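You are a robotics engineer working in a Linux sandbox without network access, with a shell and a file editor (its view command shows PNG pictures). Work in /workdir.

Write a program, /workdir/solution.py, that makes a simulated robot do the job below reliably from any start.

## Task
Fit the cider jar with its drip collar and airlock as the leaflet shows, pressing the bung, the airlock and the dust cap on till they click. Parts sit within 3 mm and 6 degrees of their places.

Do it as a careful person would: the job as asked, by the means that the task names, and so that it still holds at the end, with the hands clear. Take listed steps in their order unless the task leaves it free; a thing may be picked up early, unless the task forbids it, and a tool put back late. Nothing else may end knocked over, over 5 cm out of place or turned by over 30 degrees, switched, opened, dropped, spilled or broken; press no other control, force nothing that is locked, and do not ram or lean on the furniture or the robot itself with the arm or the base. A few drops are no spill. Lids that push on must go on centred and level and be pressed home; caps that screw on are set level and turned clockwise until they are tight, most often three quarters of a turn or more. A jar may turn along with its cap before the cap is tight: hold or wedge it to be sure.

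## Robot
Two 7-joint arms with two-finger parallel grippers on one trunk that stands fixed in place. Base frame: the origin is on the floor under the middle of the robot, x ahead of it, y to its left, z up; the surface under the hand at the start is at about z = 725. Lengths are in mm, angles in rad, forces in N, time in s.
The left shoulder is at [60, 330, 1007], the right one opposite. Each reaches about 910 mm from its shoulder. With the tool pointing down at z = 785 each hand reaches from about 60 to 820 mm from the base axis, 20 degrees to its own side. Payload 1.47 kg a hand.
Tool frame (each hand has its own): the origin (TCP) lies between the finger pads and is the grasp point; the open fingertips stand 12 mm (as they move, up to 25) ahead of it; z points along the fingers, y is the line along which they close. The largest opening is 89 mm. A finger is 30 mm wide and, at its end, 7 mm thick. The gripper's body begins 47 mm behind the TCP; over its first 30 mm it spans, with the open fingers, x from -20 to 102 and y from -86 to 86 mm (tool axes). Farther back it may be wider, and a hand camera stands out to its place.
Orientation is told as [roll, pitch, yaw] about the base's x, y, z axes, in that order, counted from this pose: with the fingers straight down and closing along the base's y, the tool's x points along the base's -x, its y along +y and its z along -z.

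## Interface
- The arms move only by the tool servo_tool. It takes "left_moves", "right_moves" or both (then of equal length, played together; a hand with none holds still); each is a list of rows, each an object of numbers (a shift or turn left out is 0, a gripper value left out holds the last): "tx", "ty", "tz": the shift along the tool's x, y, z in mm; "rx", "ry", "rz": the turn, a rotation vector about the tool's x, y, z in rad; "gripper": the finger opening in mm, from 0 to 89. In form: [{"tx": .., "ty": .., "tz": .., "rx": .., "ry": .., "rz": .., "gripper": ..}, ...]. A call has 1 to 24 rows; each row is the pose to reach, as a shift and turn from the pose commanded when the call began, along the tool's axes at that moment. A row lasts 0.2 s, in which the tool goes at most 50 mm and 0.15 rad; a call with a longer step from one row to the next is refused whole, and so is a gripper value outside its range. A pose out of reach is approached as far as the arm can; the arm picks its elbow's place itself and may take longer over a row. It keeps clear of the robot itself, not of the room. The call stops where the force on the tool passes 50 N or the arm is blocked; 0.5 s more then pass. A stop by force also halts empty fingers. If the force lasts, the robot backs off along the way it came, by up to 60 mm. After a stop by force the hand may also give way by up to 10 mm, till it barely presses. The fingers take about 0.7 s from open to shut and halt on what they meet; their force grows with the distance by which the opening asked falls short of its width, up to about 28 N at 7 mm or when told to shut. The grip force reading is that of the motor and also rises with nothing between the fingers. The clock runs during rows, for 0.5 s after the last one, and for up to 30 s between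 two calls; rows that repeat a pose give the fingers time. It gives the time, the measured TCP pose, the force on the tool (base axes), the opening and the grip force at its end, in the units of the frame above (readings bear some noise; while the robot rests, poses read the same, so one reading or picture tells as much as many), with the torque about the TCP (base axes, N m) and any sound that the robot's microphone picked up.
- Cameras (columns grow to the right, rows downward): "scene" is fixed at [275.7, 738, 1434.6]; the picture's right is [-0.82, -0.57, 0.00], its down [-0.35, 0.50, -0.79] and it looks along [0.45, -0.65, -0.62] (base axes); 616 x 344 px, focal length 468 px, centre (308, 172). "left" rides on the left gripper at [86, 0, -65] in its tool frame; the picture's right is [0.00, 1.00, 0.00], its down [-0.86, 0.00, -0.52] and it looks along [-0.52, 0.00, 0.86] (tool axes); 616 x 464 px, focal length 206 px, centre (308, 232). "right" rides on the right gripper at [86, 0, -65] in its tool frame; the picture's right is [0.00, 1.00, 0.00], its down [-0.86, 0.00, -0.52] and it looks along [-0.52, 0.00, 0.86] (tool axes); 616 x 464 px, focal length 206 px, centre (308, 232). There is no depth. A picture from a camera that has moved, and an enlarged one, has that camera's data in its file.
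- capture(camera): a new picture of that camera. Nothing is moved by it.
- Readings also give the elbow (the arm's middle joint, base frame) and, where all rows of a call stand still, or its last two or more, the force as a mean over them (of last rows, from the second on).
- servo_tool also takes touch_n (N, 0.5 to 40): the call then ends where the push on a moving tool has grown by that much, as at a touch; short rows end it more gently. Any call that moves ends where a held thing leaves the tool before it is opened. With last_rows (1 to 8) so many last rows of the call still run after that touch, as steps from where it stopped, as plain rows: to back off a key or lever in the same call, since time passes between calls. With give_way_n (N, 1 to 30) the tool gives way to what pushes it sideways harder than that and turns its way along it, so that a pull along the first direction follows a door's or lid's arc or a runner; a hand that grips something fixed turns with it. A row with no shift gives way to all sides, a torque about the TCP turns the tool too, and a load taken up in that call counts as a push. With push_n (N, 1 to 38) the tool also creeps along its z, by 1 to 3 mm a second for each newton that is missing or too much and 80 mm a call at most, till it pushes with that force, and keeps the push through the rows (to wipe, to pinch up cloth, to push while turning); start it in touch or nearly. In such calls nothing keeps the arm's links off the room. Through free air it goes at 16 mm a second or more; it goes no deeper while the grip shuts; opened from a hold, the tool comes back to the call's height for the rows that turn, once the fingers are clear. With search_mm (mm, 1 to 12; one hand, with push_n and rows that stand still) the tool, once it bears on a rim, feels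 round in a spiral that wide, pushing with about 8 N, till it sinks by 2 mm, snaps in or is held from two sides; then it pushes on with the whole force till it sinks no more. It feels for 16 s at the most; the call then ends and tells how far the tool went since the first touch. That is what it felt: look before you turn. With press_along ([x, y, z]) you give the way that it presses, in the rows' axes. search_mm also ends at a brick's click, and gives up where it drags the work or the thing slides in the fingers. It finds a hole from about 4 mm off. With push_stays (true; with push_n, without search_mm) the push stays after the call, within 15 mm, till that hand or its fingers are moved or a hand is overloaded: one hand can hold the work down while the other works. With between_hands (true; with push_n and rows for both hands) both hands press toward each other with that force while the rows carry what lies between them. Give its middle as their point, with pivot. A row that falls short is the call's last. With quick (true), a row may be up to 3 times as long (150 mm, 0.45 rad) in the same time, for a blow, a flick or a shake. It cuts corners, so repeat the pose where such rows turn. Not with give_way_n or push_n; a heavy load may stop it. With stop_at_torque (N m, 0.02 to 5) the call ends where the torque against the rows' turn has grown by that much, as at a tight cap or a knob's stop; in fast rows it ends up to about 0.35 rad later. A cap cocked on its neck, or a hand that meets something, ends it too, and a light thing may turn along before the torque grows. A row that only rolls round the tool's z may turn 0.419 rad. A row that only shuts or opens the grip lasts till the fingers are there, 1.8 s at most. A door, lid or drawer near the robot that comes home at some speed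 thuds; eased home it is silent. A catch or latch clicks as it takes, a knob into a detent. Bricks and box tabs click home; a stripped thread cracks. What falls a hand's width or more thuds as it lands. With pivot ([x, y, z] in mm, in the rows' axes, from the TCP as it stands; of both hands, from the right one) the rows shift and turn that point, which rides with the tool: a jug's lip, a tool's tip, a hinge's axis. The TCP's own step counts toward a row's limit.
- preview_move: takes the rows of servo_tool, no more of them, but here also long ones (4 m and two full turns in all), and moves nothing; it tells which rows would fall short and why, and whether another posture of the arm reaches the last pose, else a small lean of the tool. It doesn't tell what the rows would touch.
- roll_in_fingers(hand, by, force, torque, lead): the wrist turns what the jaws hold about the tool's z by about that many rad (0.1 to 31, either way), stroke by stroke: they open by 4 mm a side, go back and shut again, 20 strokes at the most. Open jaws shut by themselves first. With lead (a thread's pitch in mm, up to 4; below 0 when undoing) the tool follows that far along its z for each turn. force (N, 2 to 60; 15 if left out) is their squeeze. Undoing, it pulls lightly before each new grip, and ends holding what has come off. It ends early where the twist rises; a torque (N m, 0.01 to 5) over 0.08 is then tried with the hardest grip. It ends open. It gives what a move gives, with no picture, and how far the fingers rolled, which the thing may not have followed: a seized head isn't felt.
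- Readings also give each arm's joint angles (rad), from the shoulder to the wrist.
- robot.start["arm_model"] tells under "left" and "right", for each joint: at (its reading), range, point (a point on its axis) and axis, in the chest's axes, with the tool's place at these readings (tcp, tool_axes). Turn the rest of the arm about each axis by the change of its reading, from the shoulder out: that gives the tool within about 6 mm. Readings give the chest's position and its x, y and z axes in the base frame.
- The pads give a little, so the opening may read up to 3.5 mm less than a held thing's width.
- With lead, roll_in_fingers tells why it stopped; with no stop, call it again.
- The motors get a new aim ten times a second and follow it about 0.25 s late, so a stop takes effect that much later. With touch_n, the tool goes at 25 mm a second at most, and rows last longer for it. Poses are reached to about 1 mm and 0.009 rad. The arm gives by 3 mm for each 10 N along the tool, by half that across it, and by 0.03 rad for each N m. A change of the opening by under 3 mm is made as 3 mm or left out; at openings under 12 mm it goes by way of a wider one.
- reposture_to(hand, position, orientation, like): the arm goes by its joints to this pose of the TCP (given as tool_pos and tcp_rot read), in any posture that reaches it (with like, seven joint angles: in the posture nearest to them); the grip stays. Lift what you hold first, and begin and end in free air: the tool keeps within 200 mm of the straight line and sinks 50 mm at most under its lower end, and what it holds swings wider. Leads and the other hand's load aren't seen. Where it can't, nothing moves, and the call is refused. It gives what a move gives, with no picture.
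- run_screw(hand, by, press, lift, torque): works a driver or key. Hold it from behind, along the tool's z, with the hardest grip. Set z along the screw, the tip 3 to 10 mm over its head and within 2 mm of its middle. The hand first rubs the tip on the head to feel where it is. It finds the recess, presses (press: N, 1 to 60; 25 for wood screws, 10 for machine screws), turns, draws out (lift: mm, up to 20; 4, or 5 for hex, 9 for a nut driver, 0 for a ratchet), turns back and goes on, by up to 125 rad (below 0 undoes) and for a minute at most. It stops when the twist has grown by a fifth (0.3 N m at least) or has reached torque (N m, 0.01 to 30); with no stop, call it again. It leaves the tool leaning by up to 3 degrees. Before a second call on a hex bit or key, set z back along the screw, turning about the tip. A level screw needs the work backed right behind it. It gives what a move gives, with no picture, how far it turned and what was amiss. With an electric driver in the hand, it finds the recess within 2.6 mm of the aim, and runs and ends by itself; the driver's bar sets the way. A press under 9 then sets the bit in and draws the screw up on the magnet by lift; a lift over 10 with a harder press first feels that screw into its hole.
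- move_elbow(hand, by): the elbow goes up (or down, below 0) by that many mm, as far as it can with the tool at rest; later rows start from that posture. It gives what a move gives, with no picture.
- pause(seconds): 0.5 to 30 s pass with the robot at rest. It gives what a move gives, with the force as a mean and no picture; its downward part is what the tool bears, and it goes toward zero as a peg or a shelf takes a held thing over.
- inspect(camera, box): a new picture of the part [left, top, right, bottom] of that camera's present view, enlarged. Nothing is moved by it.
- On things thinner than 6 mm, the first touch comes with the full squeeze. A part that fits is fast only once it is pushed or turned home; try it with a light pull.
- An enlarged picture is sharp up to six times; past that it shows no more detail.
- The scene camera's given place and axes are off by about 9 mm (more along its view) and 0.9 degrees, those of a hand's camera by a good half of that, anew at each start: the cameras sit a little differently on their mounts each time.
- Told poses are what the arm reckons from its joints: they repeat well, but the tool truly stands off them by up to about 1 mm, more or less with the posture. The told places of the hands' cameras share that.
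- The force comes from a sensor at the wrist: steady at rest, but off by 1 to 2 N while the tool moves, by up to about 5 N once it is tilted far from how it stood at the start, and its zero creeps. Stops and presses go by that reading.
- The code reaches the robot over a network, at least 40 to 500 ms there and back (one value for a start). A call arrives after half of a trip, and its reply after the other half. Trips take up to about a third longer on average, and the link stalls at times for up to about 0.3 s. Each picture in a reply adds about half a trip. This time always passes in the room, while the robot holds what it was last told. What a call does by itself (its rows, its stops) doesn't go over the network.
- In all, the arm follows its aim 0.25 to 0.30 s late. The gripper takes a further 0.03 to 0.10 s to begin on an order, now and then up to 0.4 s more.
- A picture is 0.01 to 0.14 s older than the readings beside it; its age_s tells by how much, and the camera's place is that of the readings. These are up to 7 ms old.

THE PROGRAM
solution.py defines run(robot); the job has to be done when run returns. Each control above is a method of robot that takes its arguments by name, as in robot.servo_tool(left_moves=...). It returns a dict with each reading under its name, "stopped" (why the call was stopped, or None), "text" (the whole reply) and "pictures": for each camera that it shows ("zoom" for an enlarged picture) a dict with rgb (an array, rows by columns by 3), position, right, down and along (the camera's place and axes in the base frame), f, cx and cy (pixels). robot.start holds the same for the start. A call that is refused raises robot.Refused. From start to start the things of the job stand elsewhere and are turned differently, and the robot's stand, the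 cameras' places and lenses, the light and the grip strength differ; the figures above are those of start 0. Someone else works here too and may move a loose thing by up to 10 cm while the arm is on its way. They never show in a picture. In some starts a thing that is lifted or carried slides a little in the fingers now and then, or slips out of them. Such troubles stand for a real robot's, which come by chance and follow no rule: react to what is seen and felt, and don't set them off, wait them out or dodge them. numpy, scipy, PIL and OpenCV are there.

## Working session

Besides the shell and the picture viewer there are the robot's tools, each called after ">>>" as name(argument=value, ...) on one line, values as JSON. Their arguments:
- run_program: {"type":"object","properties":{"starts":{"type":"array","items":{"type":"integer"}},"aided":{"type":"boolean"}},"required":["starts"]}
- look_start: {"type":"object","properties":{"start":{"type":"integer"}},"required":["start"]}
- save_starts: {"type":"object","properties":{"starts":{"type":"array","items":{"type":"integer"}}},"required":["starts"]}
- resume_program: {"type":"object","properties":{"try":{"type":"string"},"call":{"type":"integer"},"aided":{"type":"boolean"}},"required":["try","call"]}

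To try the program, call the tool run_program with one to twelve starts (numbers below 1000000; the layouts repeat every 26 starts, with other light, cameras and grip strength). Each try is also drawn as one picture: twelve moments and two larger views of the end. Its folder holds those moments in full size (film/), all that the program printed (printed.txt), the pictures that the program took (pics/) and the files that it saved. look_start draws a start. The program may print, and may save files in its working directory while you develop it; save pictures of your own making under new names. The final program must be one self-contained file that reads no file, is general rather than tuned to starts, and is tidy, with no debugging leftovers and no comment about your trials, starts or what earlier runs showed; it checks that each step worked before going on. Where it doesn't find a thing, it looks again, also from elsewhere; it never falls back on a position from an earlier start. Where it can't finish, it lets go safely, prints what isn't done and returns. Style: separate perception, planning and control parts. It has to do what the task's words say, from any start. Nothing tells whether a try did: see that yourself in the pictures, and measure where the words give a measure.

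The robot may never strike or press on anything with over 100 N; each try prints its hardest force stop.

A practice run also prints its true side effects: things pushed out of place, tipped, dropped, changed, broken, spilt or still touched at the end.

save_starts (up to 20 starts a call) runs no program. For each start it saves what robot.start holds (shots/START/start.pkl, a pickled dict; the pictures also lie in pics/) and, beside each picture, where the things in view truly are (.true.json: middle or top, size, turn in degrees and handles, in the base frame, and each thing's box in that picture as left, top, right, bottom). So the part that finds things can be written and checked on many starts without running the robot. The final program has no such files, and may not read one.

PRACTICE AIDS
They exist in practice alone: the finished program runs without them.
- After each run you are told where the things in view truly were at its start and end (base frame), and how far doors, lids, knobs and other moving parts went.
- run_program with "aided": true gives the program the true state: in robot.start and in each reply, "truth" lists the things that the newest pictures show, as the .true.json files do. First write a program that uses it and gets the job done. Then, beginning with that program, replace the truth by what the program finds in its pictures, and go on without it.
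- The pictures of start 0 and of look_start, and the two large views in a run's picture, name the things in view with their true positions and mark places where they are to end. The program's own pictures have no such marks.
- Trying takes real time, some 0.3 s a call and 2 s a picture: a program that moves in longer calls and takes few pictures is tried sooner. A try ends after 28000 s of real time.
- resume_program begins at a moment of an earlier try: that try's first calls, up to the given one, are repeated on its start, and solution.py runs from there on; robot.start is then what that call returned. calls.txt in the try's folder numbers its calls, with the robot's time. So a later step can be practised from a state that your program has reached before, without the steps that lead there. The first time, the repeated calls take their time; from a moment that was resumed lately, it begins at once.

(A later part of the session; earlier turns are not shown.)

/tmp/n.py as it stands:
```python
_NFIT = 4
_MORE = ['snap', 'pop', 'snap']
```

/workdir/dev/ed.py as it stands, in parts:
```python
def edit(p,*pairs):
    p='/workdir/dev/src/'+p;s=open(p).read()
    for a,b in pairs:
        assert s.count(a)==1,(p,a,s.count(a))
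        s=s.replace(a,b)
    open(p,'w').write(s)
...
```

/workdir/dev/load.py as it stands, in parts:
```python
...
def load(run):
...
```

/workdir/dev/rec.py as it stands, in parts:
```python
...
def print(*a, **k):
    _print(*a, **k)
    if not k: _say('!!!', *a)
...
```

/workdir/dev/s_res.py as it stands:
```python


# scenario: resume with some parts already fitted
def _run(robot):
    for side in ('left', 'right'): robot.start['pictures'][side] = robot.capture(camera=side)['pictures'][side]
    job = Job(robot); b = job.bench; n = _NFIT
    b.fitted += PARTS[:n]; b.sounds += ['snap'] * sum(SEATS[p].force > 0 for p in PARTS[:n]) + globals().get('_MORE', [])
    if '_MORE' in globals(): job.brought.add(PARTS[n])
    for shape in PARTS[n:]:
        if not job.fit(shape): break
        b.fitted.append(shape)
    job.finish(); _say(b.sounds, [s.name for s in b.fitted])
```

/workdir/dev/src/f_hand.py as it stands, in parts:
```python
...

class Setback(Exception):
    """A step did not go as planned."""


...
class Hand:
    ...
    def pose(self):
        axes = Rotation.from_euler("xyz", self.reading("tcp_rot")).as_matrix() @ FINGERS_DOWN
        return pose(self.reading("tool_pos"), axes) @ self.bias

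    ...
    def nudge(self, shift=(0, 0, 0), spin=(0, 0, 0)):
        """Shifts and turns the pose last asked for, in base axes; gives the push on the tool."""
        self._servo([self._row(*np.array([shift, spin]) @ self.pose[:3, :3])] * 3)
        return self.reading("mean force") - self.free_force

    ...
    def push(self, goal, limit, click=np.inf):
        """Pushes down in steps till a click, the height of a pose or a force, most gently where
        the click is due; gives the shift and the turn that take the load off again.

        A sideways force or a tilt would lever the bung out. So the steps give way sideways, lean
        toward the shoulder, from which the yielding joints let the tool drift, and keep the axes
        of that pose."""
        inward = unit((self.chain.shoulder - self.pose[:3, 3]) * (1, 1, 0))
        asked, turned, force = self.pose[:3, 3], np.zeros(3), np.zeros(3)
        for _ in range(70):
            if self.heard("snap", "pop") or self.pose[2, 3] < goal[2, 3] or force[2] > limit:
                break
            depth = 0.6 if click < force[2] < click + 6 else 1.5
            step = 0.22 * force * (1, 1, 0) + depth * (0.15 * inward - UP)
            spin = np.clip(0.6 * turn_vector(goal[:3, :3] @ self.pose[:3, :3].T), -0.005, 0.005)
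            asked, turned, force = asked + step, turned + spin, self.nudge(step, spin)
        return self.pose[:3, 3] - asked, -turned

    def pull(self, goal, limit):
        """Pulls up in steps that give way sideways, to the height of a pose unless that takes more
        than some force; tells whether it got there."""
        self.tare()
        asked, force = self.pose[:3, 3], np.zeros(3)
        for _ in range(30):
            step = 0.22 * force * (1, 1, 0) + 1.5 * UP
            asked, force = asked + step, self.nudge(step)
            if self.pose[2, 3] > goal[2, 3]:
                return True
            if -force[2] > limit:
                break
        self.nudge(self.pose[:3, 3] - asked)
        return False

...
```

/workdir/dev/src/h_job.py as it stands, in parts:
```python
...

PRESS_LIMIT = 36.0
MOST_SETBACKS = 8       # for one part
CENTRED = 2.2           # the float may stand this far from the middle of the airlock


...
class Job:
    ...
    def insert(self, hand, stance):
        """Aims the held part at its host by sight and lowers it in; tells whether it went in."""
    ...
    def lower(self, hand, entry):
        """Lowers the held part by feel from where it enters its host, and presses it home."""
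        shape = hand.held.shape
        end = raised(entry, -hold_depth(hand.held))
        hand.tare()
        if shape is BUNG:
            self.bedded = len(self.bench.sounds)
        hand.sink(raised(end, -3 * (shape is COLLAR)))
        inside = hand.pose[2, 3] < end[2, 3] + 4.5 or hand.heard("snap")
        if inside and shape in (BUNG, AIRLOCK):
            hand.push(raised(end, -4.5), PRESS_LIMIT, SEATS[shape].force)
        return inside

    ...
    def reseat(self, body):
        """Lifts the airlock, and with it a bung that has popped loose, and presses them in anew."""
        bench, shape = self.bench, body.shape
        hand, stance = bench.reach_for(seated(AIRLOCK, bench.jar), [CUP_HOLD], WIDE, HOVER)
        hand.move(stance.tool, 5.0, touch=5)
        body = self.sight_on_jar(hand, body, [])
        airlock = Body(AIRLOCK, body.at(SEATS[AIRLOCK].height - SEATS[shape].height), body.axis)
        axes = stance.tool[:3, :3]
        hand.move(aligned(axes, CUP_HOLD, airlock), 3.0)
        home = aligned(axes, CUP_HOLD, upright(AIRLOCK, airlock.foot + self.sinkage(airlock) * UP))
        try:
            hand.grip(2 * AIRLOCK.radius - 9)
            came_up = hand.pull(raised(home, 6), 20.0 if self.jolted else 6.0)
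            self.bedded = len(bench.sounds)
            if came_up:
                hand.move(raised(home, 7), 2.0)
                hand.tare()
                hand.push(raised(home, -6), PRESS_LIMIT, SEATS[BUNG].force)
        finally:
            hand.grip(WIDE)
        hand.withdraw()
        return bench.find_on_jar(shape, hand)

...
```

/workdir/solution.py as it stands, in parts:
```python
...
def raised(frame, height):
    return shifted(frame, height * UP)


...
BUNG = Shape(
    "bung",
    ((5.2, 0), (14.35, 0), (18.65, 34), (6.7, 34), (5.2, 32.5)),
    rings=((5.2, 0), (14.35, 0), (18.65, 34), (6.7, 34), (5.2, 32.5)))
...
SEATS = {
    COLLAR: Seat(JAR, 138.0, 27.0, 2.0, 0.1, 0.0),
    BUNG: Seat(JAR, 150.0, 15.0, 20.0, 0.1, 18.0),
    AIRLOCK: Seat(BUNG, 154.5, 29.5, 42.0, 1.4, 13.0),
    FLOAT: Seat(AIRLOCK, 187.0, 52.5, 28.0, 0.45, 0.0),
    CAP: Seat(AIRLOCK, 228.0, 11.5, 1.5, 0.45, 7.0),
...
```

```bash
cd /workdir; cat dev/rec.py; sed -n 140,330p dev/src/e_plan.py
```

```text
# ---------------------------------------------------------------- dev recorder
import pickle as _pickle, time as _time, sys as _sys
np.set_printoptions(precision=2, suppress=True, linewidth=190)
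_LOG = []; _VIEWS = []; _OUT = open('trace.txt', 'w'); _T0 = _time.time()
def _say(*a): print('%3d' % (len(_LOG) - 1), *a, file=_OUT, flush=True)
_print = print
def print(*a, **k):
    _print(*a, **k)
    if not k: _say('!!!', *a)
class _Rec:
    def __init__(self, robot):
        self._r = robot; self.Refused = robot.Refused; self.start = robot.start
        _LOG.append(('start', {}, robot.start))
    def __getattr__(self, name):
        f = getattr(self._r, name)
        def call(**kw):
            r = f(**kw); _LOG.append((name, kw, {**r, 'pictures': {k: {**p, 'rgb': None} for k, p in r.get('pictures', {}).items()}}))
            if r.get('heard') or r.get('stopped'): _say('    <<', r.get('heard') or '', (r.get('stopped') or '')[:60])
            return r
        return call
def _truth(shape):
    for _, _, r in _LOG[::-1][:1]:
        for t in r.get('truth', []):
            if t['name'] == shape.name: return np.array(t['centre'], float)
def _overlay(v, bs, others=()):
    im = v.rgb[:, :, ::-1].copy(); e = visible_edges(v, bs, others)
    if len(e.points):
        px, n, o, f = match_edges(v, e, 2.5)
        for u, oo, ff in zip(px, o, f): cv2.circle(im, tuple(np.round(u).astype(int)), 1, (0, 255, 0) if abs(oo) < 1 and ff > .6 else (0, 255, 255) if ff > .6 else (0, 0, 255), -1)
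    return im
_DEPTH = [0]
def _wrapfit(name):
    f = globals()[name]
    def g(view, *a, **k):
        _DEPTH[0] += 1; t = _time.time()
        try: b, fit = f(view, *a, **k)
        finally: _DEPTH[0] -= 1
        if not _DEPTH[0]:
            bs = b if isinstance(b, list) else [b]; x = ''
            if name == 'fit_in_hand':
                x = 'shift %s turn %.1f' % (b.centre - a[0].centre, math.degrees(angle_between(b.axis, a[0].axis))); bs = [b.moved(view.tool)]
            tr = _truth(bs[0].shape)
            _say('   ', name, bs[0].shape.name, bs[0].centre, bs[0].axis, 'sup %.2f n %d ev %.0f' % (fit.support, fit.count, fit.evidence), x, '' if tr is None else 'ERR %s' % (bs[0].centre - tr), '%.1fs' % (_time.time() - t))
            cv2.imwrite('o%03d_%s.jpg' % (len(_LOG) - 1, name), _overlay(view, bs))
        return b, fit
    globals()[name] = g
for _n in 'recognise_part recognise_jar recognise_on_jar refit_resting fit_in_hand fit_upright fit_freely'.split(): _wrapfit(_n)
def _wrapm(cls, name, post=None):
    f = getattr(cls, name)
    def g(self, *a, **k):
        if not post: _say(name, *[x.shape.name if isinstance(x, Body) else x.name if isinstance(x, Shape) else x.side if isinstance(x, Hand) else '' for x in a], 't=%.0f real %.0f' % (next(r['time_s'] for _, _, r in _LOG[::-1] if 'time_s' in r), _time.time() - _T0))
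        r = f(self, *a, **k)
        if post: post(self, a, r)
        return r
    setattr(cls, name, g)
for _n in 'shove fetch pick deliver insert lower press reseat set_down back_off finish'.split(): _wrapm(Job, _n)
for _n in 'look_round find_on_jar find_on_table'.split(): _wrapm(Bench, _n)
_wrapm(Hand, 'nudge', lambda s, a, r: _say('      nudge', np.array(a[0] if a else (0,0,0), float), (1000 * np.array(a[1]) @ s.pose[:3, :3]).round(1) if len(a) > 1 else '', 'at', s.pose[:3, 3], 'F', r))
_wrapm(Hand, 'grip', lambda s, a, r: _say('      grip', s.side, '%.1f -> %.1f' % (a[0], s.opening), s.reading('grip_force')))
_wrapm(Hand, 'calibrate', lambda s, a, r: _say('calibrate', r, s.mount[:3, 3]))
_seen = Hand._seen
def _seen2(self, picture):
    v = _seen(self, picture); _VIEWS.append((len(_LOG) - 1, self.side, {a: b for a, b in v.__dict__.items() if a != 'rgb'})); return v
Hand._seen = _seen2
_run = run
def run(robot):
    try: _run(_Rec(robot))
    finally:
        _LOG[0] = ('start', {}, {**_LOG[0][2], 'pictures': {k: {**p, 'rgb': None} for k, p in _LOG[0][2]['pictures'].items()}})
        _pickle.dump(_LOG, open('calls.pkl', 'wb')); _pickle.dump(_VIEWS, open('views.pkl', 'wb'))
    if held.shape is FLOAT:
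        free = ((finger_points(2 * FLOAT.radius) - held.foot) @ held.axis).min()
        return float(np.clip(free - 3, 12, 30))
    return SEATS[held.shape].depth - 3 * (held.shape is CAP)


def pressing_holds(shape):
    """An opening, and a part's poses in the tool frame, for pressing on it from above.

    The cap is pressed in its middle with one corner of a fingertip, so that no lever acts on the
    bung; the other parts are pressed on their rims with both fingertips."""
    if shape is CAP:
        contacts = [((-14.6, side * 6.6, fingertip(0) - 0.4), unit((0.94, -0.2 * side, -0.26)))
                    for side in (1, -1)]
        return 0.0, [with_top_at(shape, point, axis) for point, axis in contacts]
    opening = 28.0 if shape is AIRLOCK else 14.0
    return opening, [with_top_at(shape, (x, 0, fingertip(opening)), held_axis(pitch))
                     for x, pitch in ((0.0, 0.0), (-15.0, 0.5), (-15.0, 0.9))]


def sighting_holds(shape):
    """A part's poses in the tool frame for a slanting look at it from above."""
    return [with_top_at(shape, (25, 0, 54), held_axis(pitch)) for pitch in (0.0, 0.9, 1.3)]


CUP_HOLD = Body(AIRLOCK, np.array([-51.0, 0.0, 12.0]), held_axis(math.pi / 2))  # under the cap


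def in_stages(chain, postures):
    """The way through some postures, cut into moves that the arm will follow closely: short
    ones, at whose end the wrist is not much lower than it was, or than the tool."""
    stages = []
    for start, end in zip(postures, postures[1:]):
        for count in math.ceil(np.abs(end - start).max() / 0.8) + np.arange(8):
            way = np.linspace(start, end, count + 1)
            wrist, tool = chain.frames(way)[:, (4, 7), 2, 3].T
            if (wrist[1:] > np.minimum(wrist[:-1], tool[1:]) - 40).all():
                break
        stages.extend(way[1:])
    return stages


def blind_route(chain, start, goal):
    """A route between two high postures that asks least of an unseen room: it keeps the hand
    high and the elbow in."""
    def drawback(way):
        postures = np.vstack([np.linspace(a, b, 20) for a, b in zip(way, way[1:])])
        centres, radii = chain.spheres(postures)
        dip = max(TALLEST + 25 - chain.tool(postures)[:, 2, 3].min(), 0)
        return (chain.outward * centres[..., 1] + radii).max() + 10 * dip + 12 * len(way)

    swung = np.where(np.arange(7) % 2, start, goal)
    lifted = (start + goal) / 2 - (0, 0, 0, 0.7, 0, 0, 0)
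    ways = [start, goal], [start, swung, goal], [start, lifted, goal]
    return in_stages(chain, min(ways, key=drawback))


@dataclass(frozen=True, eq=False)
class Stance:
    """A tool pose, the posture to take it in, and the part that the hand holds there."""
    cost: float
    tool: np.ndarray
    posture: np.ndarray
    held: Body

    @property
    def body(self):
        return self.held.moved(self.tool)


class Planner:
    """Plans for one arm among obstacles."""

    def __init__(self, chain, obstacles):
        self.chain, self.obstacles = chain, obstacles

    def _clearances(self, centres, radii):
        """How far some spheres are from the obstacles, and from the table."""
        return self.obstacles.distance(centres) - radii, centres[..., 2] - radii - TABLE

    def _room(self, centres, radii):
        return np.minimum(*self._clearances(centres, radii)).min(-1)

    def stances(self, tools, helds, openings, extra=0.0):
        """The usable ones of some tool poses, the best first."""
        if not len(tools):
            return []
        tools = np.array(tools)
        centres, radii = hand_spheres(openings)
        centres = centres @ tools[:, :3, :3].transpose(0, 2, 1) + tools[:, None, :3, 3]
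        costs = np.zeros(len(tools)) + extra
        for back in (0, 25, 50, HOVER):
            room, height = self._clearances(centres + back * way_out(tools)[:, None], radii)
            tight = np.maximum(18 - np.where(radii > 0, np.minimum(room, height), room + 6), 0)
            costs += (tight ** 2 * np.where(radii > 0, 1 / 300, 1 / 6000)).sum(1)
            costs[(room.min(1) < 0.5) | (height.min(1) < 1)] = np.inf
        usable = np.flatnonzero(np.isfinite(costs))
        postures = self.chain.postures(tools[usable])
        strains = self.chain.strain(postures)
        order = np.argsort(strains, axis=1)[:, :24:2]
        postures = np.nan_to_num(np.take_along_axis(postures, order[..., None], 1))
        room = self._room(*self.chain.spheres(postures))
        strains = (np.take_along_axis(strains, order, 1) + np.maximum(25 - room, 0) ** 2 / 500
                   + np.where(room < 0, np.inf, 0))
        found = [Stance(costs[i] + strain.min(), tools[i], posture[strain.argmin()], helds[i])
                 for i, strain, posture in zip(usable, strains, postures) if strain.min() < np.inf]
        return sorted(found, key=lambda stance: stance.cost)

    def placings(self, held, bodies, openings=None):
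        """Stances that put a held part in the place of one of some bodies."""
        tools = [holding(held, body, azimuth) for body in bodies
                 for azimuth in (AZIMUTHS if abs(body.axis[2]) > 0.7 else (0, math.pi))]
        tools = [tool for tool in tools if tool[2, 2] < 0.35]
        width = 2 * held.shape.radius
        return self.stances(tools, [held] * len(tools), openings or (width, width + PLAY))

    def grasps(self, body, pitch, floor):
        """Stances that take a body at a pitch, with the fingers above a floor of its next place."""
        shape, tools, helds, costs = body.shape, [], [], []
        for azimuth in AZIMUTHS:
            up = holding(Body(shape, np.zeros(3), held_axis(pitch)), body, azimuth)[2, :3]
            if up[2] > 0.1 or up[0] < -0.65:
                continue
            held, quality = best_hold(shape, pitch, [floor, (up, body.centre[2] - body.lowest - 2)])
            if quality > 14:
                tools.append(holding(held, body, azimuth))
                helds.append(held)
                costs.append(15 / quality + 2 * up[1] ** 2 + 2 * min(up[0], 0) ** 2)
        width = 2 * shape.radius
        return self.stances(tools, helds, (width, width + PLAY), np.array(costs))

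    def _room_along(self, start, goal, spheres):
        """The least clearance at each of some postures between two."""
        postures = np.linspace(start, goal, 2 + int(np.abs(goal - start).max() / 0.03))
        tools = self.chain.tool(postures)
        centres = spheres[0] @ tools[:, :3, :3].transpose(0, 2, 1) + tools[:, None, :3, 3]
        hand = self._room(centres, spheres[1])
        return np.minimum(hand, self._room(*self.chain.spheres(postures)) + 15)

    def route(self, start, goal, opening, held=None):
        """Postures that lead clear of everything from one posture to another, or None."""
        spheres = hand_spheres([opening], held)
        for margin, stops in itertools.product(MARGINS, ([], [post(self.chain, LOOKOUTS[0])])):
            way = self._way(start, stops, goal, spheres, margin)
            if way:
                return in_stages(self.chain, way)
        return None

    def _way(self, start, stops, goal, spheres, margin):
        """The lowest way up, across and down that keeps a margin, or as much as its ends have."""
        margins = [min(margin, self._room_along(end, end, spheres).min() - 4)
                   for end in (start, goal)]

        def lifts(posture, least):
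            found, tool = [(0, posture)], self.chain.tool(posture)
            for height in (40, 80, 130, 190, 260, 330):
                higher = self.chain.follow(found[-1][1], raised(tool, height), 3)
                if higher is None or self._room_along(posture, higher, spheres).min() < least:
                    break
                found.append((height, higher))
            return found

        pairs = itertools.product(*map(lifts, (start, goal), margins))
        for (_, first), (_, last) in sorted(pairs, key=lambda pair: pair[0][0] + pair[1][0]):
            way = [first, *stops, last]
            room = np.concatenate([self._room_along(a, b, spheres) for a, b in zip(way, way[1:])])
            growth = 3 * np.arange(len(room))
            needed = np.minimum(margins[0] + growth, margins[1] + growth[::-1])
            if (room >= np.minimum(needed, margin)).all():
                return [start, *way, goal]
        return None

    def route_to(self, start, stance, tool, opening, held=None):
        """A route to a tool pose near a stance, from which a straight move leads to the stance."""
        goal = self.chain.follow(stance.posture, tool)
        return None if goal is None else self.route(start, goal, opening, held)


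def fitting_options(planner, body, jar):
    """Ways for one arm to take a part straight to its seat: (cost, grasp stance)."""
    shape, seat, options = body.shape, SEATS[body.shape], []
    for pitch in PITCHES[(PITCHES > -0.3) & (PITCHES < 1.85)]:
        grasps = planner.grasps(body, pitch, (held_axis(pitch), shape.height / 2 - seat.free))
        ends = grasps and planner.placings(grasps[0].held, [release_pose(grasps[0].held, jar)])
        options += [(grasp.cost + end.cost + 0.6 * (pitch - seat.pitch) ** 2, grasp)
                    for grasp in grasps[:4] for end in ends[:1]]
    return options


def release_pose(held, jar):
    """Where a held part is when the fingers let it go."""
```

```bash
cd /workdir; ls -d runs/*/trace.txt | tail -60 | tr '\n' ' '; echo; cat > /tmp/q2.py <<'E'
import pickle,sys,glob,numpy as np
for f in sorted(glob.glob('runs/0[3-9]*/calls.pkl')):
    try: L=pickle.load(open(f,'rb'))
    except Exception as e: continue
    for i,(n,kw,r) in enumerate(L[:-2]):
        if 'snap' in (r.get('heard') or ''):
            side='left' if 'left_moves' in kw else 'right'
            n2,kw2,r2=L[i+1]
            rows=kw2.get(side+'_moves',[{}])
            if 'gripper' in rows[-1]:
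                print(f[5:-10],i,side,'F',r.get(side+'_mean force'),'z',r[side+'_tool_pos'][2],'->',np.round(np.array(r2[side+'_tool_pos'])-r[side+'_tool_pos'],1),'F',r2[side+'_contact_force'],'g',round(rows[-1]['gripper']),r2.get('stopped') and r2['stopped'][:50],r2.get('heard'))
E
python3 /tmp/q2.py | tail -80
```

```text
runs/037_start71/trace.txt runs/037_start72/trace.txt runs/037_start73/trace.txt runs/037_start74/trace.txt runs/037_start75/trace.txt runs/039_start52/trace.txt runs/039_start54/trace.txt runs/039_start55/trace.txt runs/039_start56/trace.txt runs/039_start58/trace.txt runs/039_start60/trace.txt runs/039_start63/trace.txt runs/039_start66/trace.txt runs/039_start67/trace.txt runs/039_start68/trace.txt runs/039_start71/trace.txt runs/039_start75/trace.txt runs/040_start53/trace.txt runs/040_start57/trace.txt runs/040_start59/trace.txt runs/040_start61/trace.txt runs/040_start62/trace.txt runs/040_start64/trace.txt runs/040_start65/trace.txt runs/040_start69/trace.txt runs/040_start70/trace.txt runs/040_start72/trace.txt runs/040_start73/trace.txt runs/040_start74/trace.txt runs/041_start52/trace.txt runs/041_start54/trace.txt runs/041_start55/trace.txt runs/041_start56/trace.txt runs/041_start58/trace.txt runs/041_start59/trace.txt runs/041_start60/trace.txt runs/041_start61/trace.txt runs/041_start63/trace.txt runs/041_start66/trace.txt runs/041_start71/trace.txt runs/041_start72/trace.txt runs/047_start1051/trace.txt runs/048_start1051/trace.txt runs/049_start1051/trace.txt runs/050_start1041/trace.txt runs/051_start1041/trace.txt runs/052_start1041/trace.txt runs/053_start1041/trace.txt runs/054_start15/trace.txt runs/054_start20/trace.txt runs/054_start25/trace.txt runs/054_start7/trace.txt runs/055_start15/trace.txt runs/055_start20/trace.txt runs/055_start25/trace.txt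 runs/055_start7/trace.txt runs/057_start1053/trace.txt runs/062_start1053/trace.txt runs/063_start1053/trace.txt runs/064_start1053/trace.txt 
037_start71 199 right F [4.2, 5.5, 18.06] z 929.4 -> [ 0.1  0.1 -0.1] F [1.3, 1.5, -0.5] g 70 None None
037_start72 193 left F [1.43, -0.72, 17.05] z 936.1 -> [ 0.4  0.  -0.1] F [-0.3, -1.4, 0.3] g 51 None None
037_start73 108 left F [-1.8, 0.54, 21.21] z 919.0 -> [-0.1  0.1 -0.1] F [-0.4, -0.3, 0.0] g 51 None None
037_start73 176 right F [1.08, 1.23, 14.91] z 942.3 -> [ 0.   0.  -0.2] F [0.8, 0.9, -1.2] g 51 None None
037_start74 177 left F [-0.61, 0.42, 15.24] z 942.1 -> [ 0.2  0.  -0.2] F [-0.1, -0.3, -0.4] g 51 None None
037_start75 108 left F [-1.48, -0.13, 20.41] z 920.6 -> [-0.1  0.  -0.1] F [-0.3, -0.2, 0.3] g 51 None None
037_start75 382 left F [0.46, 0.22, 15.93] z 942.8 -> [ 0.8 -0.1  0. ] F [-0.7, -0.1, -0.2] g 51 None None
039_start52 195 right F [0.06, 0.12, 16.41] z 945.5 -> [ 0.   0.  -0.1] F [-0.4, -0.2, -0.5] g 51 None None
039_start54 109 left F [-3.1, 0.56, 19.31] z 914.9 -> [-0.1  0.  -0.2] F [0.0, -0.4, 0.0] g 51 None None
039_start54 156 left F [-0.04, -0.73, 17.26] z 937.5 -> [ 0.   0.1 -0.2] F [0.0, -0.3, 0.0] g 51 None None
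039_start55 115 left F [-1.84, 0.64, 21.55] z 919.7 -> [-0.1  0.  -0.1] F [0.1, -0.1, 0.2] g 51 None None
039_start55 158 left F [-0.17, 1.52, 17.73] z 941.7 -> [ 0.   0.  -0.2] F [-1.1, 1.3, 0.8] g 51 None None
039_start56 111 left F [-1.56, 0.62, 19.59] z 922.1 -> [-0.1  0.1 -0.2] F [-0.1, 0.1, 0.3] g 51 None None
039_start56 193 left F [-0.63, -0.82, 16.06] z 944.3 -> [ 0.   0.  -0.2] F [-0.6, 0.3, 0.2] g 51 None None
039_start58 106 left F [-0.46, 0.56, 20.02] z 919.4 -> [-0.1  0.   0. ] F [0.1, 0.2, 0.2] g 51 None None
039_start58 151 right F [0.45, -1.33, 16.15] z 938.3 -> [ 0.   0.  -0.2] F [1.1, -0.7, -0.8] g 51 None None
039_start60 114 left F [-0.8, 0.32, 21.05] z 923.0 -> [-0.1  0.1 -0.2] F [0.0, -0.6, 0.4] g 51 None None
039_start60 160 right F [0.19, 0.5, 18.61] z 937.0 -> [ 0.   0.1 -0.1] F [-0.4, 0.6, 1.4] g 51 None None
039_start63 241 right F [3.7, 0.4, 11.69] z 937.4 -> [-0.1  0.   0. ] F [3.2, -0.2, -4.1] g 51 None None
039_start66 154 left F [-0.31, -0.73, 21.12] z 919.0 -> [-0.1  0.1 -0.1] F [0.7, -0.5, -0.1] g 51 None None
039_start66 199 right F [0.57, 0.47, 17.3] z 937.3 -> [-0.1  0.  -0.2] F [0.3, -0.8, 0.3] g 51 None None
039_start67 234 left F [-0.35, 0.61, 16.49] z 937.8 -> [ 0.   0.  -0.1] F [-1.5, 1.0, -0.6] g 51 None None
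039_start68 119 right F [0.92, -1.58, 20.35] z 923.3 -> [-0.1 -0.1 -0.3] F [0.6, -1.4, -0.5] g 51 None None
039_start68 167 right F [3.81, -3.22, 17.58] z 937.4 -> [0. 0. 0.] F [3.1, -2.8, 0.3] g 51 None None
039_start71 113 left F [-0.89, 0.18, 20.21] z 919.0 -> [-0.1  0.  -0.1] F [-0.3, 0.0, -0.3] g 51 None None
039_start71 162 right F [2.59, 3.68, 15.33] z 937.3 -> [ 0.   0.  -0.1] F [1.2, 1.7, -0.4] g 51 None None
039_start75 109 left F [-0.7, -1.12, 20.1] z 920.2 -> [-0.1 -0.1 -0.2] F [-0.5, -0.4, 0.5] g 51 None None
039_start75 153 left F [0.53, 0.35, 14.18] z 943.0 -> [0. 0. 0.] F [-0.5, -0.3, 0.0] g 51 None None
040_start53 205 left F [-1.88, 0.29, 20.3] z 923.7 -> [-0.1  0.  -0.1] F [0.0, 0.1, -0.6] g 51 None None
040_start53 305 right F [1.56, -0.33, 17.51] z 941.5 -> [ 0.   0.  -0.2] F [0.7, -0.4, 0.2] g 51 None None
040_start57 193 left F [-1.63, 0.55, 20.15] z 918.0 -> [-0.6  0.3 -1. ] F [-0.4, -0.1, -0.1] g 51 None None
040_start57 299 right F [2.66, 1.33, 16.59] z 937.0 -> [-0.1  0.  -0.2] F [2.2, 0.8, -0.6] g 51 None None
040_start62 201 left F [-0.42, 0.3, 19.3] z 922.5 -> [-0.1  0.  -0.1] F [0.1, 0.3, 0.1] g 51 None None
040_start62 289 left F [-0.14, 0.56, 16.69] z 942.4 -> [0. 0. 0.] F [-0.2, 0.5, 0.0] g 51 None None
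040_start64 244 right F [-0.32, 0.38, 20.01] z 917.2 -> [-0.1 -0.1 -0.3] F [-0.1, 0.1, 0.5] g 51 None None
040_start64 342 right F [0.03, 1.47, 16.44] z 937.0 -> [-0.1  0.   0. ] F [-0.6, 0.2, 0.6] g 51 None None
040_start65 208 left F [-1.42, 0.13, 20.14] z 918.4 -> [-0.1  0.  -0.1] F [0.1, 0.6, 0.2] g 51 None None
040_start65 306 right F [-1.38, 0.86, 17.9] z 936.4 -> [-0.1  0.  -0.2] F [-1.6, 0.3, 0.9] g 51 None None
040_start73 233 left F [-1.23, 0.67, 20.18] z 918.7 -> [-0.1  0.  -0.1] F [-0.8, 0.0, -0.4] g 51 None None
040_start73 325 right F [0.59, 0.18, 15.36] z 937.3 -> [ 0.1 -0.1 -0.2] F [1.4, 0.3, -1.2] g 51 None None
040_start74 310 left F [-0.14, -0.28, 16.64] z 945.1 -> [-0.1  0.  -0.2] F [0.0, 0.0, -0.2] g 51 None None
041_start52 385 right F [1.35, 0.83, 16.12] z 938.3 -> [ 0.   0.  -0.2] F [-0.5, -0.3, -0.5] g 51 None None
041_start54 187 left F [0.87, -0.4, 19.09] z 922.0 -> [-0.1  0.  -0.2] F [0.2, -0.5, 0.1] g 51 None None
041_start54 321 left F [-0.6, -0.22, 16.36] z 937.5 -> [-0.1  0.  -0.1] F [0.2, -0.7, 0.2] g 51 None None
041_start55 195 left F [-0.66, -0.69, 20.31] z 918.7 -> [-0.1  0.  -0.1] F [0.2, 0.0, 0.1] g 51 None None
041_start55 332 right F [1.2, 0.82, 16.22] z 941.6 -> [-0.1  0.  -0.1] F [0.9, 0.5, 0.3] g 51 None None
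041_start56 150 left F [-0.25, 0.1, 19.17] z 921.4 -> [ 0.   0.  -0.1] F [-0.2, -0.1, 0.5] g 51 None None
041_start56 332 right F [-3.73, -4.21, 15.39] z 936.4 -> [-0.2  0.  -0.2] F [-2.2, -1.6, -0.9] g 51 None None
041_start58 149 left F [-0.01, 0.75, 20.27] z 915.9 -> [-0.1  0.1 -0.2] F [-0.2, 0.1, 0.3] g 51 None None
041_start58 290 right F [-0.31, 0.08, 16.54] z 937.3 -> [ 0.   0.  -0.1] F [0.0, 0.2, -0.7] g 51 None None
041_start59 153 left F [-0.09, 0.61, 19.71] z 922.2 -> [-0.1  0.1 -0.2] F [-0.4, 0.2, -0.1] g 51 None None
041_start59 281 left F [-0.02, 0.15, 15.21] z 937.6 -> [-0.1  0.  -0.2] F [-0.7, 0.6, -0.5] g 51 None None
041_start60 163 right F [-1.3, -1.03, 22.01] z 915.5 -> [ 0.  -0.1 -0.2] F [-0.5, 0.5, 1.1] g 51 None None
041_start60 334 right F [-0.75, -0.18, 17.09] z 937.1 -> [ 0.   0.  -0.3] F [-0.5, 0.2, 1.4] g 51 None None
041_start63 148 left F [1.25, 1.01, 19.86] z 915.9 -> [0. 0. 0.] F [0.4, 0.7, 0.1] g 51 None None
041_start63 286 right F [4.16, 0.32, 12.88] z 937.3 -> [-0.1  0.1 -0.1] F [3.1, -0.2, -3.7] g 51 None None
041_start66 150 left F [0.49, 0.06, 20.25] z 918.4 -> [-0.1  0.1 -0.1] F [0.3, -0.3, 0.0] g 51 None None
041_start71 150 left F [-1.26, 0.2, 20.69] z 917.9 -> [-0.1  0.  -0.1] F [0.1, -0.3, 0.2] g 51 None None
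041_start71 301 right F [2.11, 3.17, 16.32] z 937.5 -> [-0.1  0.  -0.1] F [1.3, 1.8, -0.6] g 51 None None
041_start72 155 left F [-0.28, -0.03, 17.97] z 919.7 -> [-0.1  0.  -0.2] F [0.1, -0.5, -0.1] g 51 None None
049_start1051 81 left F [-2.35, -0.74, 15.16] z 938.0 -> [ 0.  -0.1 -0.1] F [-3.7, -0.2, -1.7] g 51 None None
054_start15 117 right F [-0.62, -0.31, 20.3] z 923.7 -> [-0.1  0.  -0.2] F [0.3, 0.1, -0.3] g 51 None None
054_start15 161 left F [-0.38, -0.07, 12.4] z 936.5 -> [ 0.1 -0.1 -0.2] F [-0.4, -0.1, -4.2] g 51 None None
054_start20 112 left F [-1.88, 0.22, 20.85] z 921.4 -> [-0.1  0.  -0.1] F [-0.2, 0.0, 0.2] g 51 None None
054_start20 162 left F [-0.15, 0.28, 17.03] z 938.1 -> [ 0.   0.1 -0.1] F [-0.4, 0.0, 0.4] g 51 None None
054_start25 171 left F [0.4, -0.13, 17.38] z 942.0 -> [-0.1  0.  -0.1] F [0.1, -0.7, 0.6] g 51 None None
054_start7 108 left F [-0.66, 0.33, 20.81] z 925.1 -> [-0.1  0.1 -0.3] F [-0.2, -0.2, -0.3] g 51 None None
054_start7 150 left F [0.73, -0.33, 15.7] z 937.8 -> [-0.1  0.1 -0.1] F [-0.3, -0.3, -0.2] g 51 None None
055_start15 118 right F [0.81, 0.58, 20.35] z 923.9 -> [-0.1  0.  -0.1] F [0.0, 0.2, -0.3] g 51 None None
055_start15 164 left F [-0.08, -0.27, 12.85] z 936.8 -> [ 0.1 -0.1 -0.1] F [-0.3, -0.3, -4.1] g 51 None None
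055_start20 149 left F [-1.36, 0.26, 20.51] z 923.0 -> [-0.1  0.  -0.2] F [-0.2, -0.1, 0.2] g 51 None None
055_start20 199 left F [-0.26, -0.23, 16.6] z 938.2 -> [ 0.4  0.4 -0.8] F [-0.7, -0.2, 0.2] g 51 None None
055_start25 212 left F [0.78, -0.37, 15.88] z 942.5 -> [-0.1  0.1 -0.2] F [-0.1, -0.6, 0.4] g 51 None None
055_start7 107 left F [-0.62, 0.97, 20.52] z 924.7 -> [-0.1  0.1 -0.1] F [-0.2, 0.0, -0.3] g 51 None None
055_start7 148 left F [0.02, -0.46, 16.64] z 937.9 -> [-0.1  0.  -0.2] F [-0.1, -0.3, -0.4] g 51 None None
057_start1053 109 left F [0.08, 1.0, 20.45] z 919.6 -> [-0.1  0.  -0.1] F [0.6, 0.3, -0.2] g 51 None None
057_start1053 245 right F [2.58, 1.78, 21.9] z 941.8 -> [-0.1  0.  -0.3] F [1.8, 1.1, 4.0] g 51 None None
062_start1053 109 right F [1.46, -0.22, 24.98] z 928.9 -> [-0.1  0.  -0.2] F [2.2, 0.7, 4.3] g 70 None None
064_start1053 83 right F [4.49, 2.65, 25.59] z 930.0 -> [ -2.8  -2.7 -27.3] F [2.1, 0.8, 3.5] g 70 stopped in row 1 (right hand): the force on the to None
064_start1053 165 right F [2.27, 2.25, 24.42] z 931.5 -> [0.  0.1 0.1] F [2.2, 0.7, 4.3] g 70 None None
```

```bash
cd /workdir; cat > /tmp/q2.py <<'E'
import pickle,sys,glob,numpy as np
from scipy.spatial.transform import Rotation as R
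FD=np.diag([-1,1,-1.])
out=[]
for f in sorted(glob.glob('runs/0*/calls.pkl')):
    try: L=pickle.load(open(f,'rb'))
    except Exception as e: continue
    for i,(n,kw,r) in enumerate(L[:-2]):
        if n!='servo_tool': continue
        side='left' if 'left_moves' in kw else 'right'
        if 'gripper' in kw[side+'_moves'][-1]: continue
        if not r.get(side+'_mean force') or r[side+'_mean force'][2]<8: continue
        n2,kw2,r2=L[i+1]
        rows=kw2.get(side+'_moves',[{}])
        if 'gripper' in rows[-1]:
            j=i; tot=np.zeros(3)
            while L[j][0]=='servo_tool' and len(L[j][1].get(side+'_moves',[]))==3 and L[j][1][side+'_moves'][0]==L[j][1][side+'_moves'][2] and not L[j][2].get('stopped'):
                row=L[j][1][side+'_moves'][0]
                A=R.from_euler('xyz',L[j][2][side+'_tcp_rot']).as_matrix()@FD
                tot+=A@[row.get('tx',0),row.get('ty',0),row.get('tz',0)]; j-=1
            p0=L[j][2].get(side+'_tool_pos')
            if p0 is None: continue
            lag=np.array(p0)+tot-r[side+'_tool_pos']
            d=np.array(r2[side+'_tool_pos'])-r[side+'_tool_pos']
            out.append((np.linalg.norm(lag),f[5:-10],i,side,r[side+'_mean force'],lag.round(1),d.round(1),r2.get('stopped') and r2['stopped'][:40],r2.get('heard'), r[side+'_gripper_width']))
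out.sort(key=lambda x:-x[0])
print(len(out))
for o in out[:30]: print('%.1f'%o[0],*o[1:])
print('jumps')
for o in out:
    if np.linalg.norm(o[6])>1.5: print('%.1f'%o[0],*o[1:])
E
python3 /tmp/q2.py; python3 - <<'E'
import pickle
L=pickle.load(open('/workdir/runs/064_start1053/calls.pkl','rb'))
for i in (65,66,67,83,84,165,166): print(i, L[i][2]['text'][:900],'\n')
E
```

```text
121
24.6 054_start15 117 right [-0.62, -0.31, 20.3] [ -2.6  -2.3 -24.4] [-0.1  0.  -0.2] None None 37.1
24.5 039_start68 119 right [0.92, -1.58, 20.35] [ -3.   -2.2 -24.2] [-0.1 -0.1 -0.3] None None 37.3
24.3 055_start15 118 right [0.81, 0.58, 20.35] [ -2.6  -2.4 -24. ] [-0.1  0.  -0.1] None None 36.8
23.3 062_start1053 109 right [1.46, -0.22, 24.98] [ -0.6  -2.2 -23.2] [-0.1  0.  -0.2] None None 36.4
23.2 037_start68 117 right [0.26, -0.91, 20.41] [ -3.3  -1.7 -22.9] [ 0.   0.  -0.1] None None 37.3
22.0 064_start1053 165 right [2.27, 2.25, 24.42] [ -1.2  -2.  -21.9] [0.  0.1 0.1] None None 36.4
21.9 064_start1053 83 right [4.49, 2.65, 25.59] [ -1.7  -1.9 -21.7] [ -2.8  -2.7 -27.3] stopped in row 1 (right hand): the force None 36.4
21.3 037_start67 119 right [1.42, 0.63, 19.77] [ -1.7  -1.9 -21.2] [-0.1  0.   0. ] None None 36.8
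20.6 037_start71 199 right [4.2, 5.5, 18.06] [ -2.4  -3.  -20.2] [ 0.1  0.1 -0.1] None None 36.8
19.9 039_start67 153 right [1.12, 0.01, 19.63] [ -1.7  -2.2 -19.7] [-0.1 -0.1  0.1] None None 37.2
19.6 054_start7 108 left [-0.66, 0.33, 20.81] [ -3.7   2.4 -19.1] [-0.1  0.1 -0.3] None None 37.2
19.6 057_start1053 245 right [2.58, 1.78, 21.9] [ -0.7  -1.1 -19.5] [-0.1  0.  -0.3] None None 36.7
19.4 055_start20 149 left [-1.36, 0.26, 20.51] [ -3.8  -0.5 -19. ] [-0.1  0.  -0.2] None None 36.7
19.3 054_start20 112 left [-1.88, 0.22, 20.85] [ -3.9  -0.8 -18.9] [-0.1  0.  -0.1] None None 36.7
19.2 040_start65 306 right [-1.38, 0.86, 17.9] [ -1.3  -0.8 -19.1] [-0.1  0.  -0.2] None None 36.7
18.3 041_start71 301 right [2.11, 3.17, 16.32] [ -0.9  -2.5 -18.1] [-0.1  0.  -0.1] None None 36.8
18.2 036_start7 138 left [-0.5, 0.25, 20.33] [ -2.8   2.  -17.9] [ 0.   0.  -0.2] None None 36.8
18.2 039_start68 167 right [3.81, -3.22, 17.58] [ -1.7  -0.9 -18.1] [0. 0. 0.] None None 36.7
18.2 041_start60 163 right [-1.3, -1.03, 22.01] [ -2.   -1.6 -18. ] [ 0.  -0.1 -0.2] None None 37.3
18.2 041_start59 153 left [-0.09, 0.61, 19.71] [ -3.7   2.7 -17.6] [-0.1  0.1 -0.2] None None 36.7
17.8 037_start72 118 left [0.45, -0.62, 18.2] [ -3.4  -0.3 -17.5] [-0.7 -0.1  0.1] None None 36.6
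17.8 037_start68 162 right [4.68, -1.47, 16.87] [ -1.7  -1.7 -17.6] [ 0.5  0.4 -0.1] None None 36.7
17.8 055_start7 107 left [-0.62, 0.97, 20.52] [ -3.5   1.9 -17.3] [-0.1  0.1 -0.1] None None 37.2
17.5 040_start64 244 right [-0.32, 0.38, 20.01] [ -2.5  -2.3 -17.2] [-0.1 -0.1 -0.3] None None 36.7
17.5 041_start54 187 left [0.87, -0.4, 19.09] [ -3.3   0.8 -17.1] [-0.1  0.  -0.2] None None 36.8
17.4 039_start60 114 left [-0.8, 0.32, 21.05] [ -3.6   1.9 -16.9] [-0.1  0.1 -0.2] None None 37.3
17.2 041_start72 155 left [-0.28, -0.03, 17.97] [ -3.6  -0.8 -16.8] [-0.1  0.  -0.2] None None 36.6
17.2 040_start57 299 right [2.66, 1.33, 16.59] [ -1.4  -0.9 -17.1] [-0.1  0.  -0.2] None None 36.5
17.1 037_start70 107 left [0.91, 0.41, 20.47] [ -3.7   2.  -16.6] [-0.1  0.1 -0.2] None None 36.8
17.1 037_start71 167 right [1.1, 1.97, 15.88] [ -1.2  -0.7 -17. ] [ 0.1  0.1 -0.4] None pop 36.8
jumps
21.9 064_start1053 83 right [4.49, 2.65, 25.59] [ -1.7  -1.9 -21.7] [ -2.8  -2.7 -27.3] stopped in row 1 (right hand): the force None 36.4
65 time_s: 485.4
left_tool_pos: [299.8, 340.0, 1109.8]
left_tcp_rot: [0.0, 0.201, 3.141]
left_contact_force: [0.4, 0.3, 0.2]
left_mean force: [0.38, 0.27, 0.31]
left_wrist_torque: [-0.04, 0.06, 0.0]
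left_gripper_width: 69.4
left_grip_force: 0.0
left_joint angles: [-0.033, -0.976, -0.009, 2.416, 0.0, 1.501, -0.038]
left_elbow: [-152.9, 322.9, 1215.0]
right_tool_pos: [523.8, 343.1, 941.9]
right_tcp_rot: [-3.047, 1.545, 1.073]
right_contact_force: [0.9, -0.5, 8.0]
right_mean force: [0.84, -0.05, 1.02]
right_wrist_torque: [-0.54, 0.38, 0.11]
right_gripper_width: 36.4
right_grip_force: 22.4
right_joint angles: [0.951, 1.183, 0.017, 1.25, -0.024, -0.888, 0.002]
right_elbow: [227.8, -92.0, 1069.0]
right joints allow a turn about the tool's z of: [5.061, -5.061]
chest position: [-0.1, -0.1, 1007.0]
chest axes: [[1.0, 0.0, 0.0001], [0.0, 1.0, 0.0001], [-0.0001, -0.0001, 1.0]]
heard: pop 

66 time_s: 487.3
left_tool_pos: [299.8, 340.1, 1109.7]
left_tcp_rot: [0.0, 0.201, 3.141]
left_contact_force: [0.4, 0.3, 0.3]
left_mean force: [0.37, 0.29, 0.28]
left_wrist_torque: [-0.04, 0.05, 0.0]
left_gripper_width: 69.4
left_grip_force: 0.1
left_joint angles: [-0.033, -0.976, -0.009, 2.416, 0.0, 1.501, -0.038]
left_elbow: [-152.9, 322.9, 1215.0]
right_tool_pos: [522.5, 342.6, 931.4]
right_tcp_rot: [0.574, 1.571, -1.588]
right_contact_force: [3.5, 1.9, 6.8]
right_mean force: [3.25, 2.08, 6.14]
right_wrist_torque: [-0.42, 0.26, 0.1]
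right_gripper_width: 36.4
right_grip_force: 22.3
right_joint angles: [0.953, 1.182, 0.017, 1.267, -0.028, -0.876, 0.0]
right_elbow: [228.1, -92.1, 1070.1]
right joints allow a turn about the tool's z of: [5.236, -5.061]
chest position: [0.0, 0.0, 1007.0]
chest axes: [[1.0, 0.0, 0.0], [0.0, 1.0, 0.0], [0.0, 0.0, 1.0]] 

67 time_s: 488.8
left_tool_pos: [299.8, 340.1, 1109.7]
left_tcp_rot: [0.0, 0.201, 3.141]
left_contact_force: [0.4, 0.3, 0.3]
left_mean force: [0.37, 0.29, 0.29]
left_wrist_torque: [-0.04, 0.05, 0.0]
left_gripper_width: 69.4
left_grip_force: 0.0
left_joint angles: [-0.033, -0.976, -0.009, 2.416, 0.0, 1.501, -0.038]
left_elbow: [-152.9, 322.9, 1215.0]
right_tool_pos: [522.5, 342.6, 931.4]
right_tcp_rot: [0.508, 1.571, -1.653]
right_contact_force: [3.6, 2.0, 6.9]
right_mean force: [3.53, 1.92, 6.76]
right_wrist_torque: [-0.44, 0.27, 0.11]
right_gripper_width: 36.4
right_grip_force: 22.1
right_joint angles: [0.953, 1.182, 0.017, 1.267, -0.028, -0.876, 0.0]
right_elbow: [228.1, -92.1, 1070.1]
right joints allow a turn about the tool's z of: [5.236, -5.061]
chest position: [0.0, 0.0, 1007.0]
chest axes: [[1.0, 0.0, 0.0], [0.0, 1.0, 0.0], [0.0, 0.0, 1.0]] 

83 time_s: 512.2
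left_tool_pos: [299.3, 339.8, 1109.8]
left_tcp_rot: [0.0, 0.201, 3.141]
left_contact_force: [0.3, 0.2, 0.3]
left_mean force: [0.38, 0.22, 0.34]
left_wrist_torque: [-0.03, 0.05, 0.0]
left_gripper_width: 69.4
left_grip_force: 0.0
left_joint angles: [-0.033, -0.976, -0.009, 2.416, 0.0, 1.501, -0.038]
left_elbow: [-152.9, 322.9, 1215.0]
right_tool_pos: [522.6, 342.2, 930.0]
right_tcp_rot: [-2.929, 1.56, 1.194]
right_contact_force: [4.9, 3.2, 25.2]
right_mean force: [4.49, 2.65, 25.59]
right_wrist_torque: [-0.27, 0.12, 0.13]
right_gripper_width: 36.4
right_grip_force: 22.0
right_joint angles: [0.949, 1.197, 0.021, 1.251, -0.033, -0.888, 0.003]
right_elbow: [229.0, -92.1, 1065.1]
right joints allow a turn about the tool's z of: [5.061, -5.061]
chest position: [-0.3, -0.2, 1007.0]
chest axes: [[1.0, 0.0, 0.0003], [0.0, 1.0, 0.0002], [-0.0003, -0.0002, 1.0]]
heard: snap 

84 time_s: 513.3
left_tool_pos: [299.6, 339.9, 1109.7]
left_tcp_rot: [0.0, 0.201, 3.141]
left_contact_force: [0.2, 0.0, 0.3]
left_mean force: [0.41, 0.12, 0.33]
left_wrist_torque: [0.01, 0.02, 0.0]
left_gripper_width: 69.4
left_grip_force: 0.0
left_joint angles: [-0.033, -0.976, -0.009, 2.416, 0.0, 1.501, -0.038]
left_elbow: [-152.9, 322.9, 1215.0]
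right_tool_pos: [519.8, 339.5, 902.7]
right_tcp_rot: [-0.161, 1.534, -2.318]
right_contact_force: [2.1, 0.8, 3.5]
right_mean force: [5.46, 4.37, 20.26]
right_wrist_torque: [-0.5, 0.36, 0.14]
right_gripper_width: 68.0
right_grip_force: 2.4
right_joint angles: [0.948, 1.213, 0.023, 1.274, -0.037, -0.88, 0.007]
right_elbow: [229.9, -90.9, 1060.1]
right joints allow a turn about the tool's z of: [5.061, -5.061]
chest position: [0.0, 0.0, 1007.0]
chest axes: [[1.0, 0.0, 0.0], [0.0, 1.0, 0.0], [0.0, 0.0, 1.0]]
stops so far: 1, the hardest at 50 N
stopp 

165 time_s: 638.5
left_tool_pos: [300.3, 339.6, 1110.3]
left_tcp_rot: [-0.004, 0.199, 3.14]
left_contact_force: [0.1, -0.1, 0.2]
left_mean force: [0.19, -0.12, 0.06]
left_wrist_torque: [0.02, 0.02, 0.01]
left_gripper_width: 69.4
left_grip_force: 0.1
left_joint angles: [-0.033, -0.969, -0.007, 2.41, -0.002, 1.503, -0.038]
left_elbow: [-152.0, 323.1, 1215.9]
right_tool_pos: [522.3, 341.5, 931.5]
right_tcp_rot: [-2.81, 1.571, 1.312]
right_contact_force: [2.3, 2.4, 24.3]
right_mean force: [2.27, 2.25, 24.42]
right_wrist_torque: [-0.36, 0.25, 0.15]
right_gripper_width: 36.4
right_grip_force: 22.6
right_joint angles: [0.951, 1.182, 0.017, 1.269, -0.031, -0.88, 0.005]
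right_elbow: [227.9, -93.0, 1069.0]
right joints allow a turn about the tool's z of: [5.061, -5.061]
chest position: [-0.3, -0.2, 1007.0]
chest axes: [[1.0, 0.0, 0.0004], [0.0, 1.0, 0.0002], [-0.0004, -0.0002, 1.0]]
heard: snap
stops  

166 time_s: 640.8
left_tool_pos: [300.7, 339.8, 1110.2]
left_tcp_rot: [-0.004, 0.197, 3.14]
left_contact_force: [0.1, -0.2, 0.0]
left_mean force: [0.13, -0.1, 0.09]
left_wrist_torque: [0.04, 0.02, 0.01]
left_gripper_width: 69.4
left_grip_force: 0.0
left_joint angles: [-0.033, -0.969, -0.007, 2.41, -0.002, 1.503, -0.038]
left_elbow: [-152.0, 323.1, 1215.9]
right_tool_pos: [522.3, 341.6, 931.6]
right_tcp_rot: [-2.984, 1.571, 1.138]
right_contact_force: [2.2, 0.7, 4.3]
right_mean force: [2.17, 0.84, 4.51]
right_wrist_torque: [-0.56, 0.4, 0.17]
right_gripper_width: 69.7
right_grip_force: 0.1
right_joint angles: [0.949, 1.18, 0.019, 1.271, -0.031, -0.881, 0.003]
right_elbow: [228.1, -93.2, 1070.0]
right joints allow a turn about the tool's z of: [5.236, -5.236]
chest position: [0.0, 0.0, 1007.0]
chest axes: [[1.0, 0.0, 0.0], [0.0, 1.0, 0.0], [0.0, 0.0, 1.0]]
stops so far: 1, the hardest at 50 N 
```

```bash
cd /workdir; python3 - <<'E'
import sys; sys.path.insert(0,'/workdir/dev')
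from ed import *
edit('dev/src/f_hand.py' if False else 'f_hand.py',
('''        return self.pose[:3, 3] - asked, -turned

''','''        return self.pose[:3, 3] - asked, -turned

    def push_home(self, goal, click):
        """Pushes what the fingers grip till it clicks, then takes half of the load off, so that the
        hand neither pulls at it nor springs down when they open."""
        shift, spin = self.push(goal, PRESS_LIMIT, click)
        self.nudge(shift / 2, spin / 2)

'''),
('''            if self.pose[2, 3] > goal[2, 3]:
                return True
''','''            if self.pose[2, 3] > goal[2, 3]:
                self.nudge()        # a hand that has come free swings back
                return True
'''),
('''class Setback(Exception):''','''PRESS_LIMIT = 36.0


class Setback(Exception):'''))
edit('h_job.py',
('PRESS_LIMIT = 36.0\n',''),
('hand.push(raised(end, -4.5), PRESS_LIMIT, SEATS[shape].force)','hand.push_home(raised(end, -4.5), SEATS[shape].force)'),
('hand.push(raised(home, -6), PRESS_LIMIT, SEATS[BUNG].force)','hand.push_home(raised(home, -6), SEATS[BUNG].force)'))
E
cat dev/ed.py; dev/build.sh dev/rec.py dev/s_res.py /tmp/n.py; grep -n "push_home\|PRESS_LIMIT" solution.py; awk 'length>100' dev/src/*.py
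```

```text
def edit(p,*pairs):
    p='/workdir/dev/src/'+p;s=open(p).read()
    for a,b in pairs:
        assert s.count(a)==1,(p,a,s.count(a))
        s=s.replace(a,b)
    open(p,'w').write(s)
def swap(p,start,end,new):
    p='/workdir/dev/src/'+p;s=open(p).read();a=s.index(start);b=s.index(end,a+1) if end else len(s)
    open(p,'w').write(s[:a]+new+s[b:])
built
1486:PRESS_LIMIT = 36.0
1610:    def push_home(self, goal, click):
1613:        shift, spin = self.push(goal, PRESS_LIMIT, click)
2103:            hand.push_home(raised(end, -4.5), SEATS[shape].force)
2139:        shift, spin = hand.push(floor, PRESS_LIMIT, SEATS[shape].force)
2162:                hand.push_home(raised(home, -6), SEATS[BUNG].force)
```

>>> resume_program(try="056_start1053", call=241, aided=true)

```text
start 1053: the program ran to its end; ended at 546 s after 103 calls; force stops 0; side effects: none; picture: runs/065_start1053/film.png
truly, at the start (base frame, mm): cider jar middle [529.0, 352.0, 807.0], turned 45.0 degrees; drip collar middle [705.0, 281.0, 733.0], turned -113.0 degrees; float middle [761.0, 29.0, 745.0], turned -105.0 degrees; bung middle [620.0, 166.0, 742.0], turned -69.0 degrees; airlock middle [679.0, 130.0, 743.0], turned -90.0 degrees; dust cap middle [524.0, -317.0, 732.0], turned -77.0 degrees; airlock holder middle [690.0, -90.0, 739.0], turned -90.0 degrees
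truly, at the end (base frame, mm): cider jar middle [530.0, 352.0, 807.0], turned 45.0 degrees; drip collar middle [530.0, 352.0, 871.0], turned -100.0 degrees; float middle [530.0, 352.0, 932.0], turned -82.0 degrees; bung middle [530.0, 352.0, 892.0], turned -48.0 degrees; airlock middle [530.0, 352.0, 922.0], turned 167.0 degrees; dust cap middle [530.0, 352.0, 960.0], turned -20.0 degrees
```

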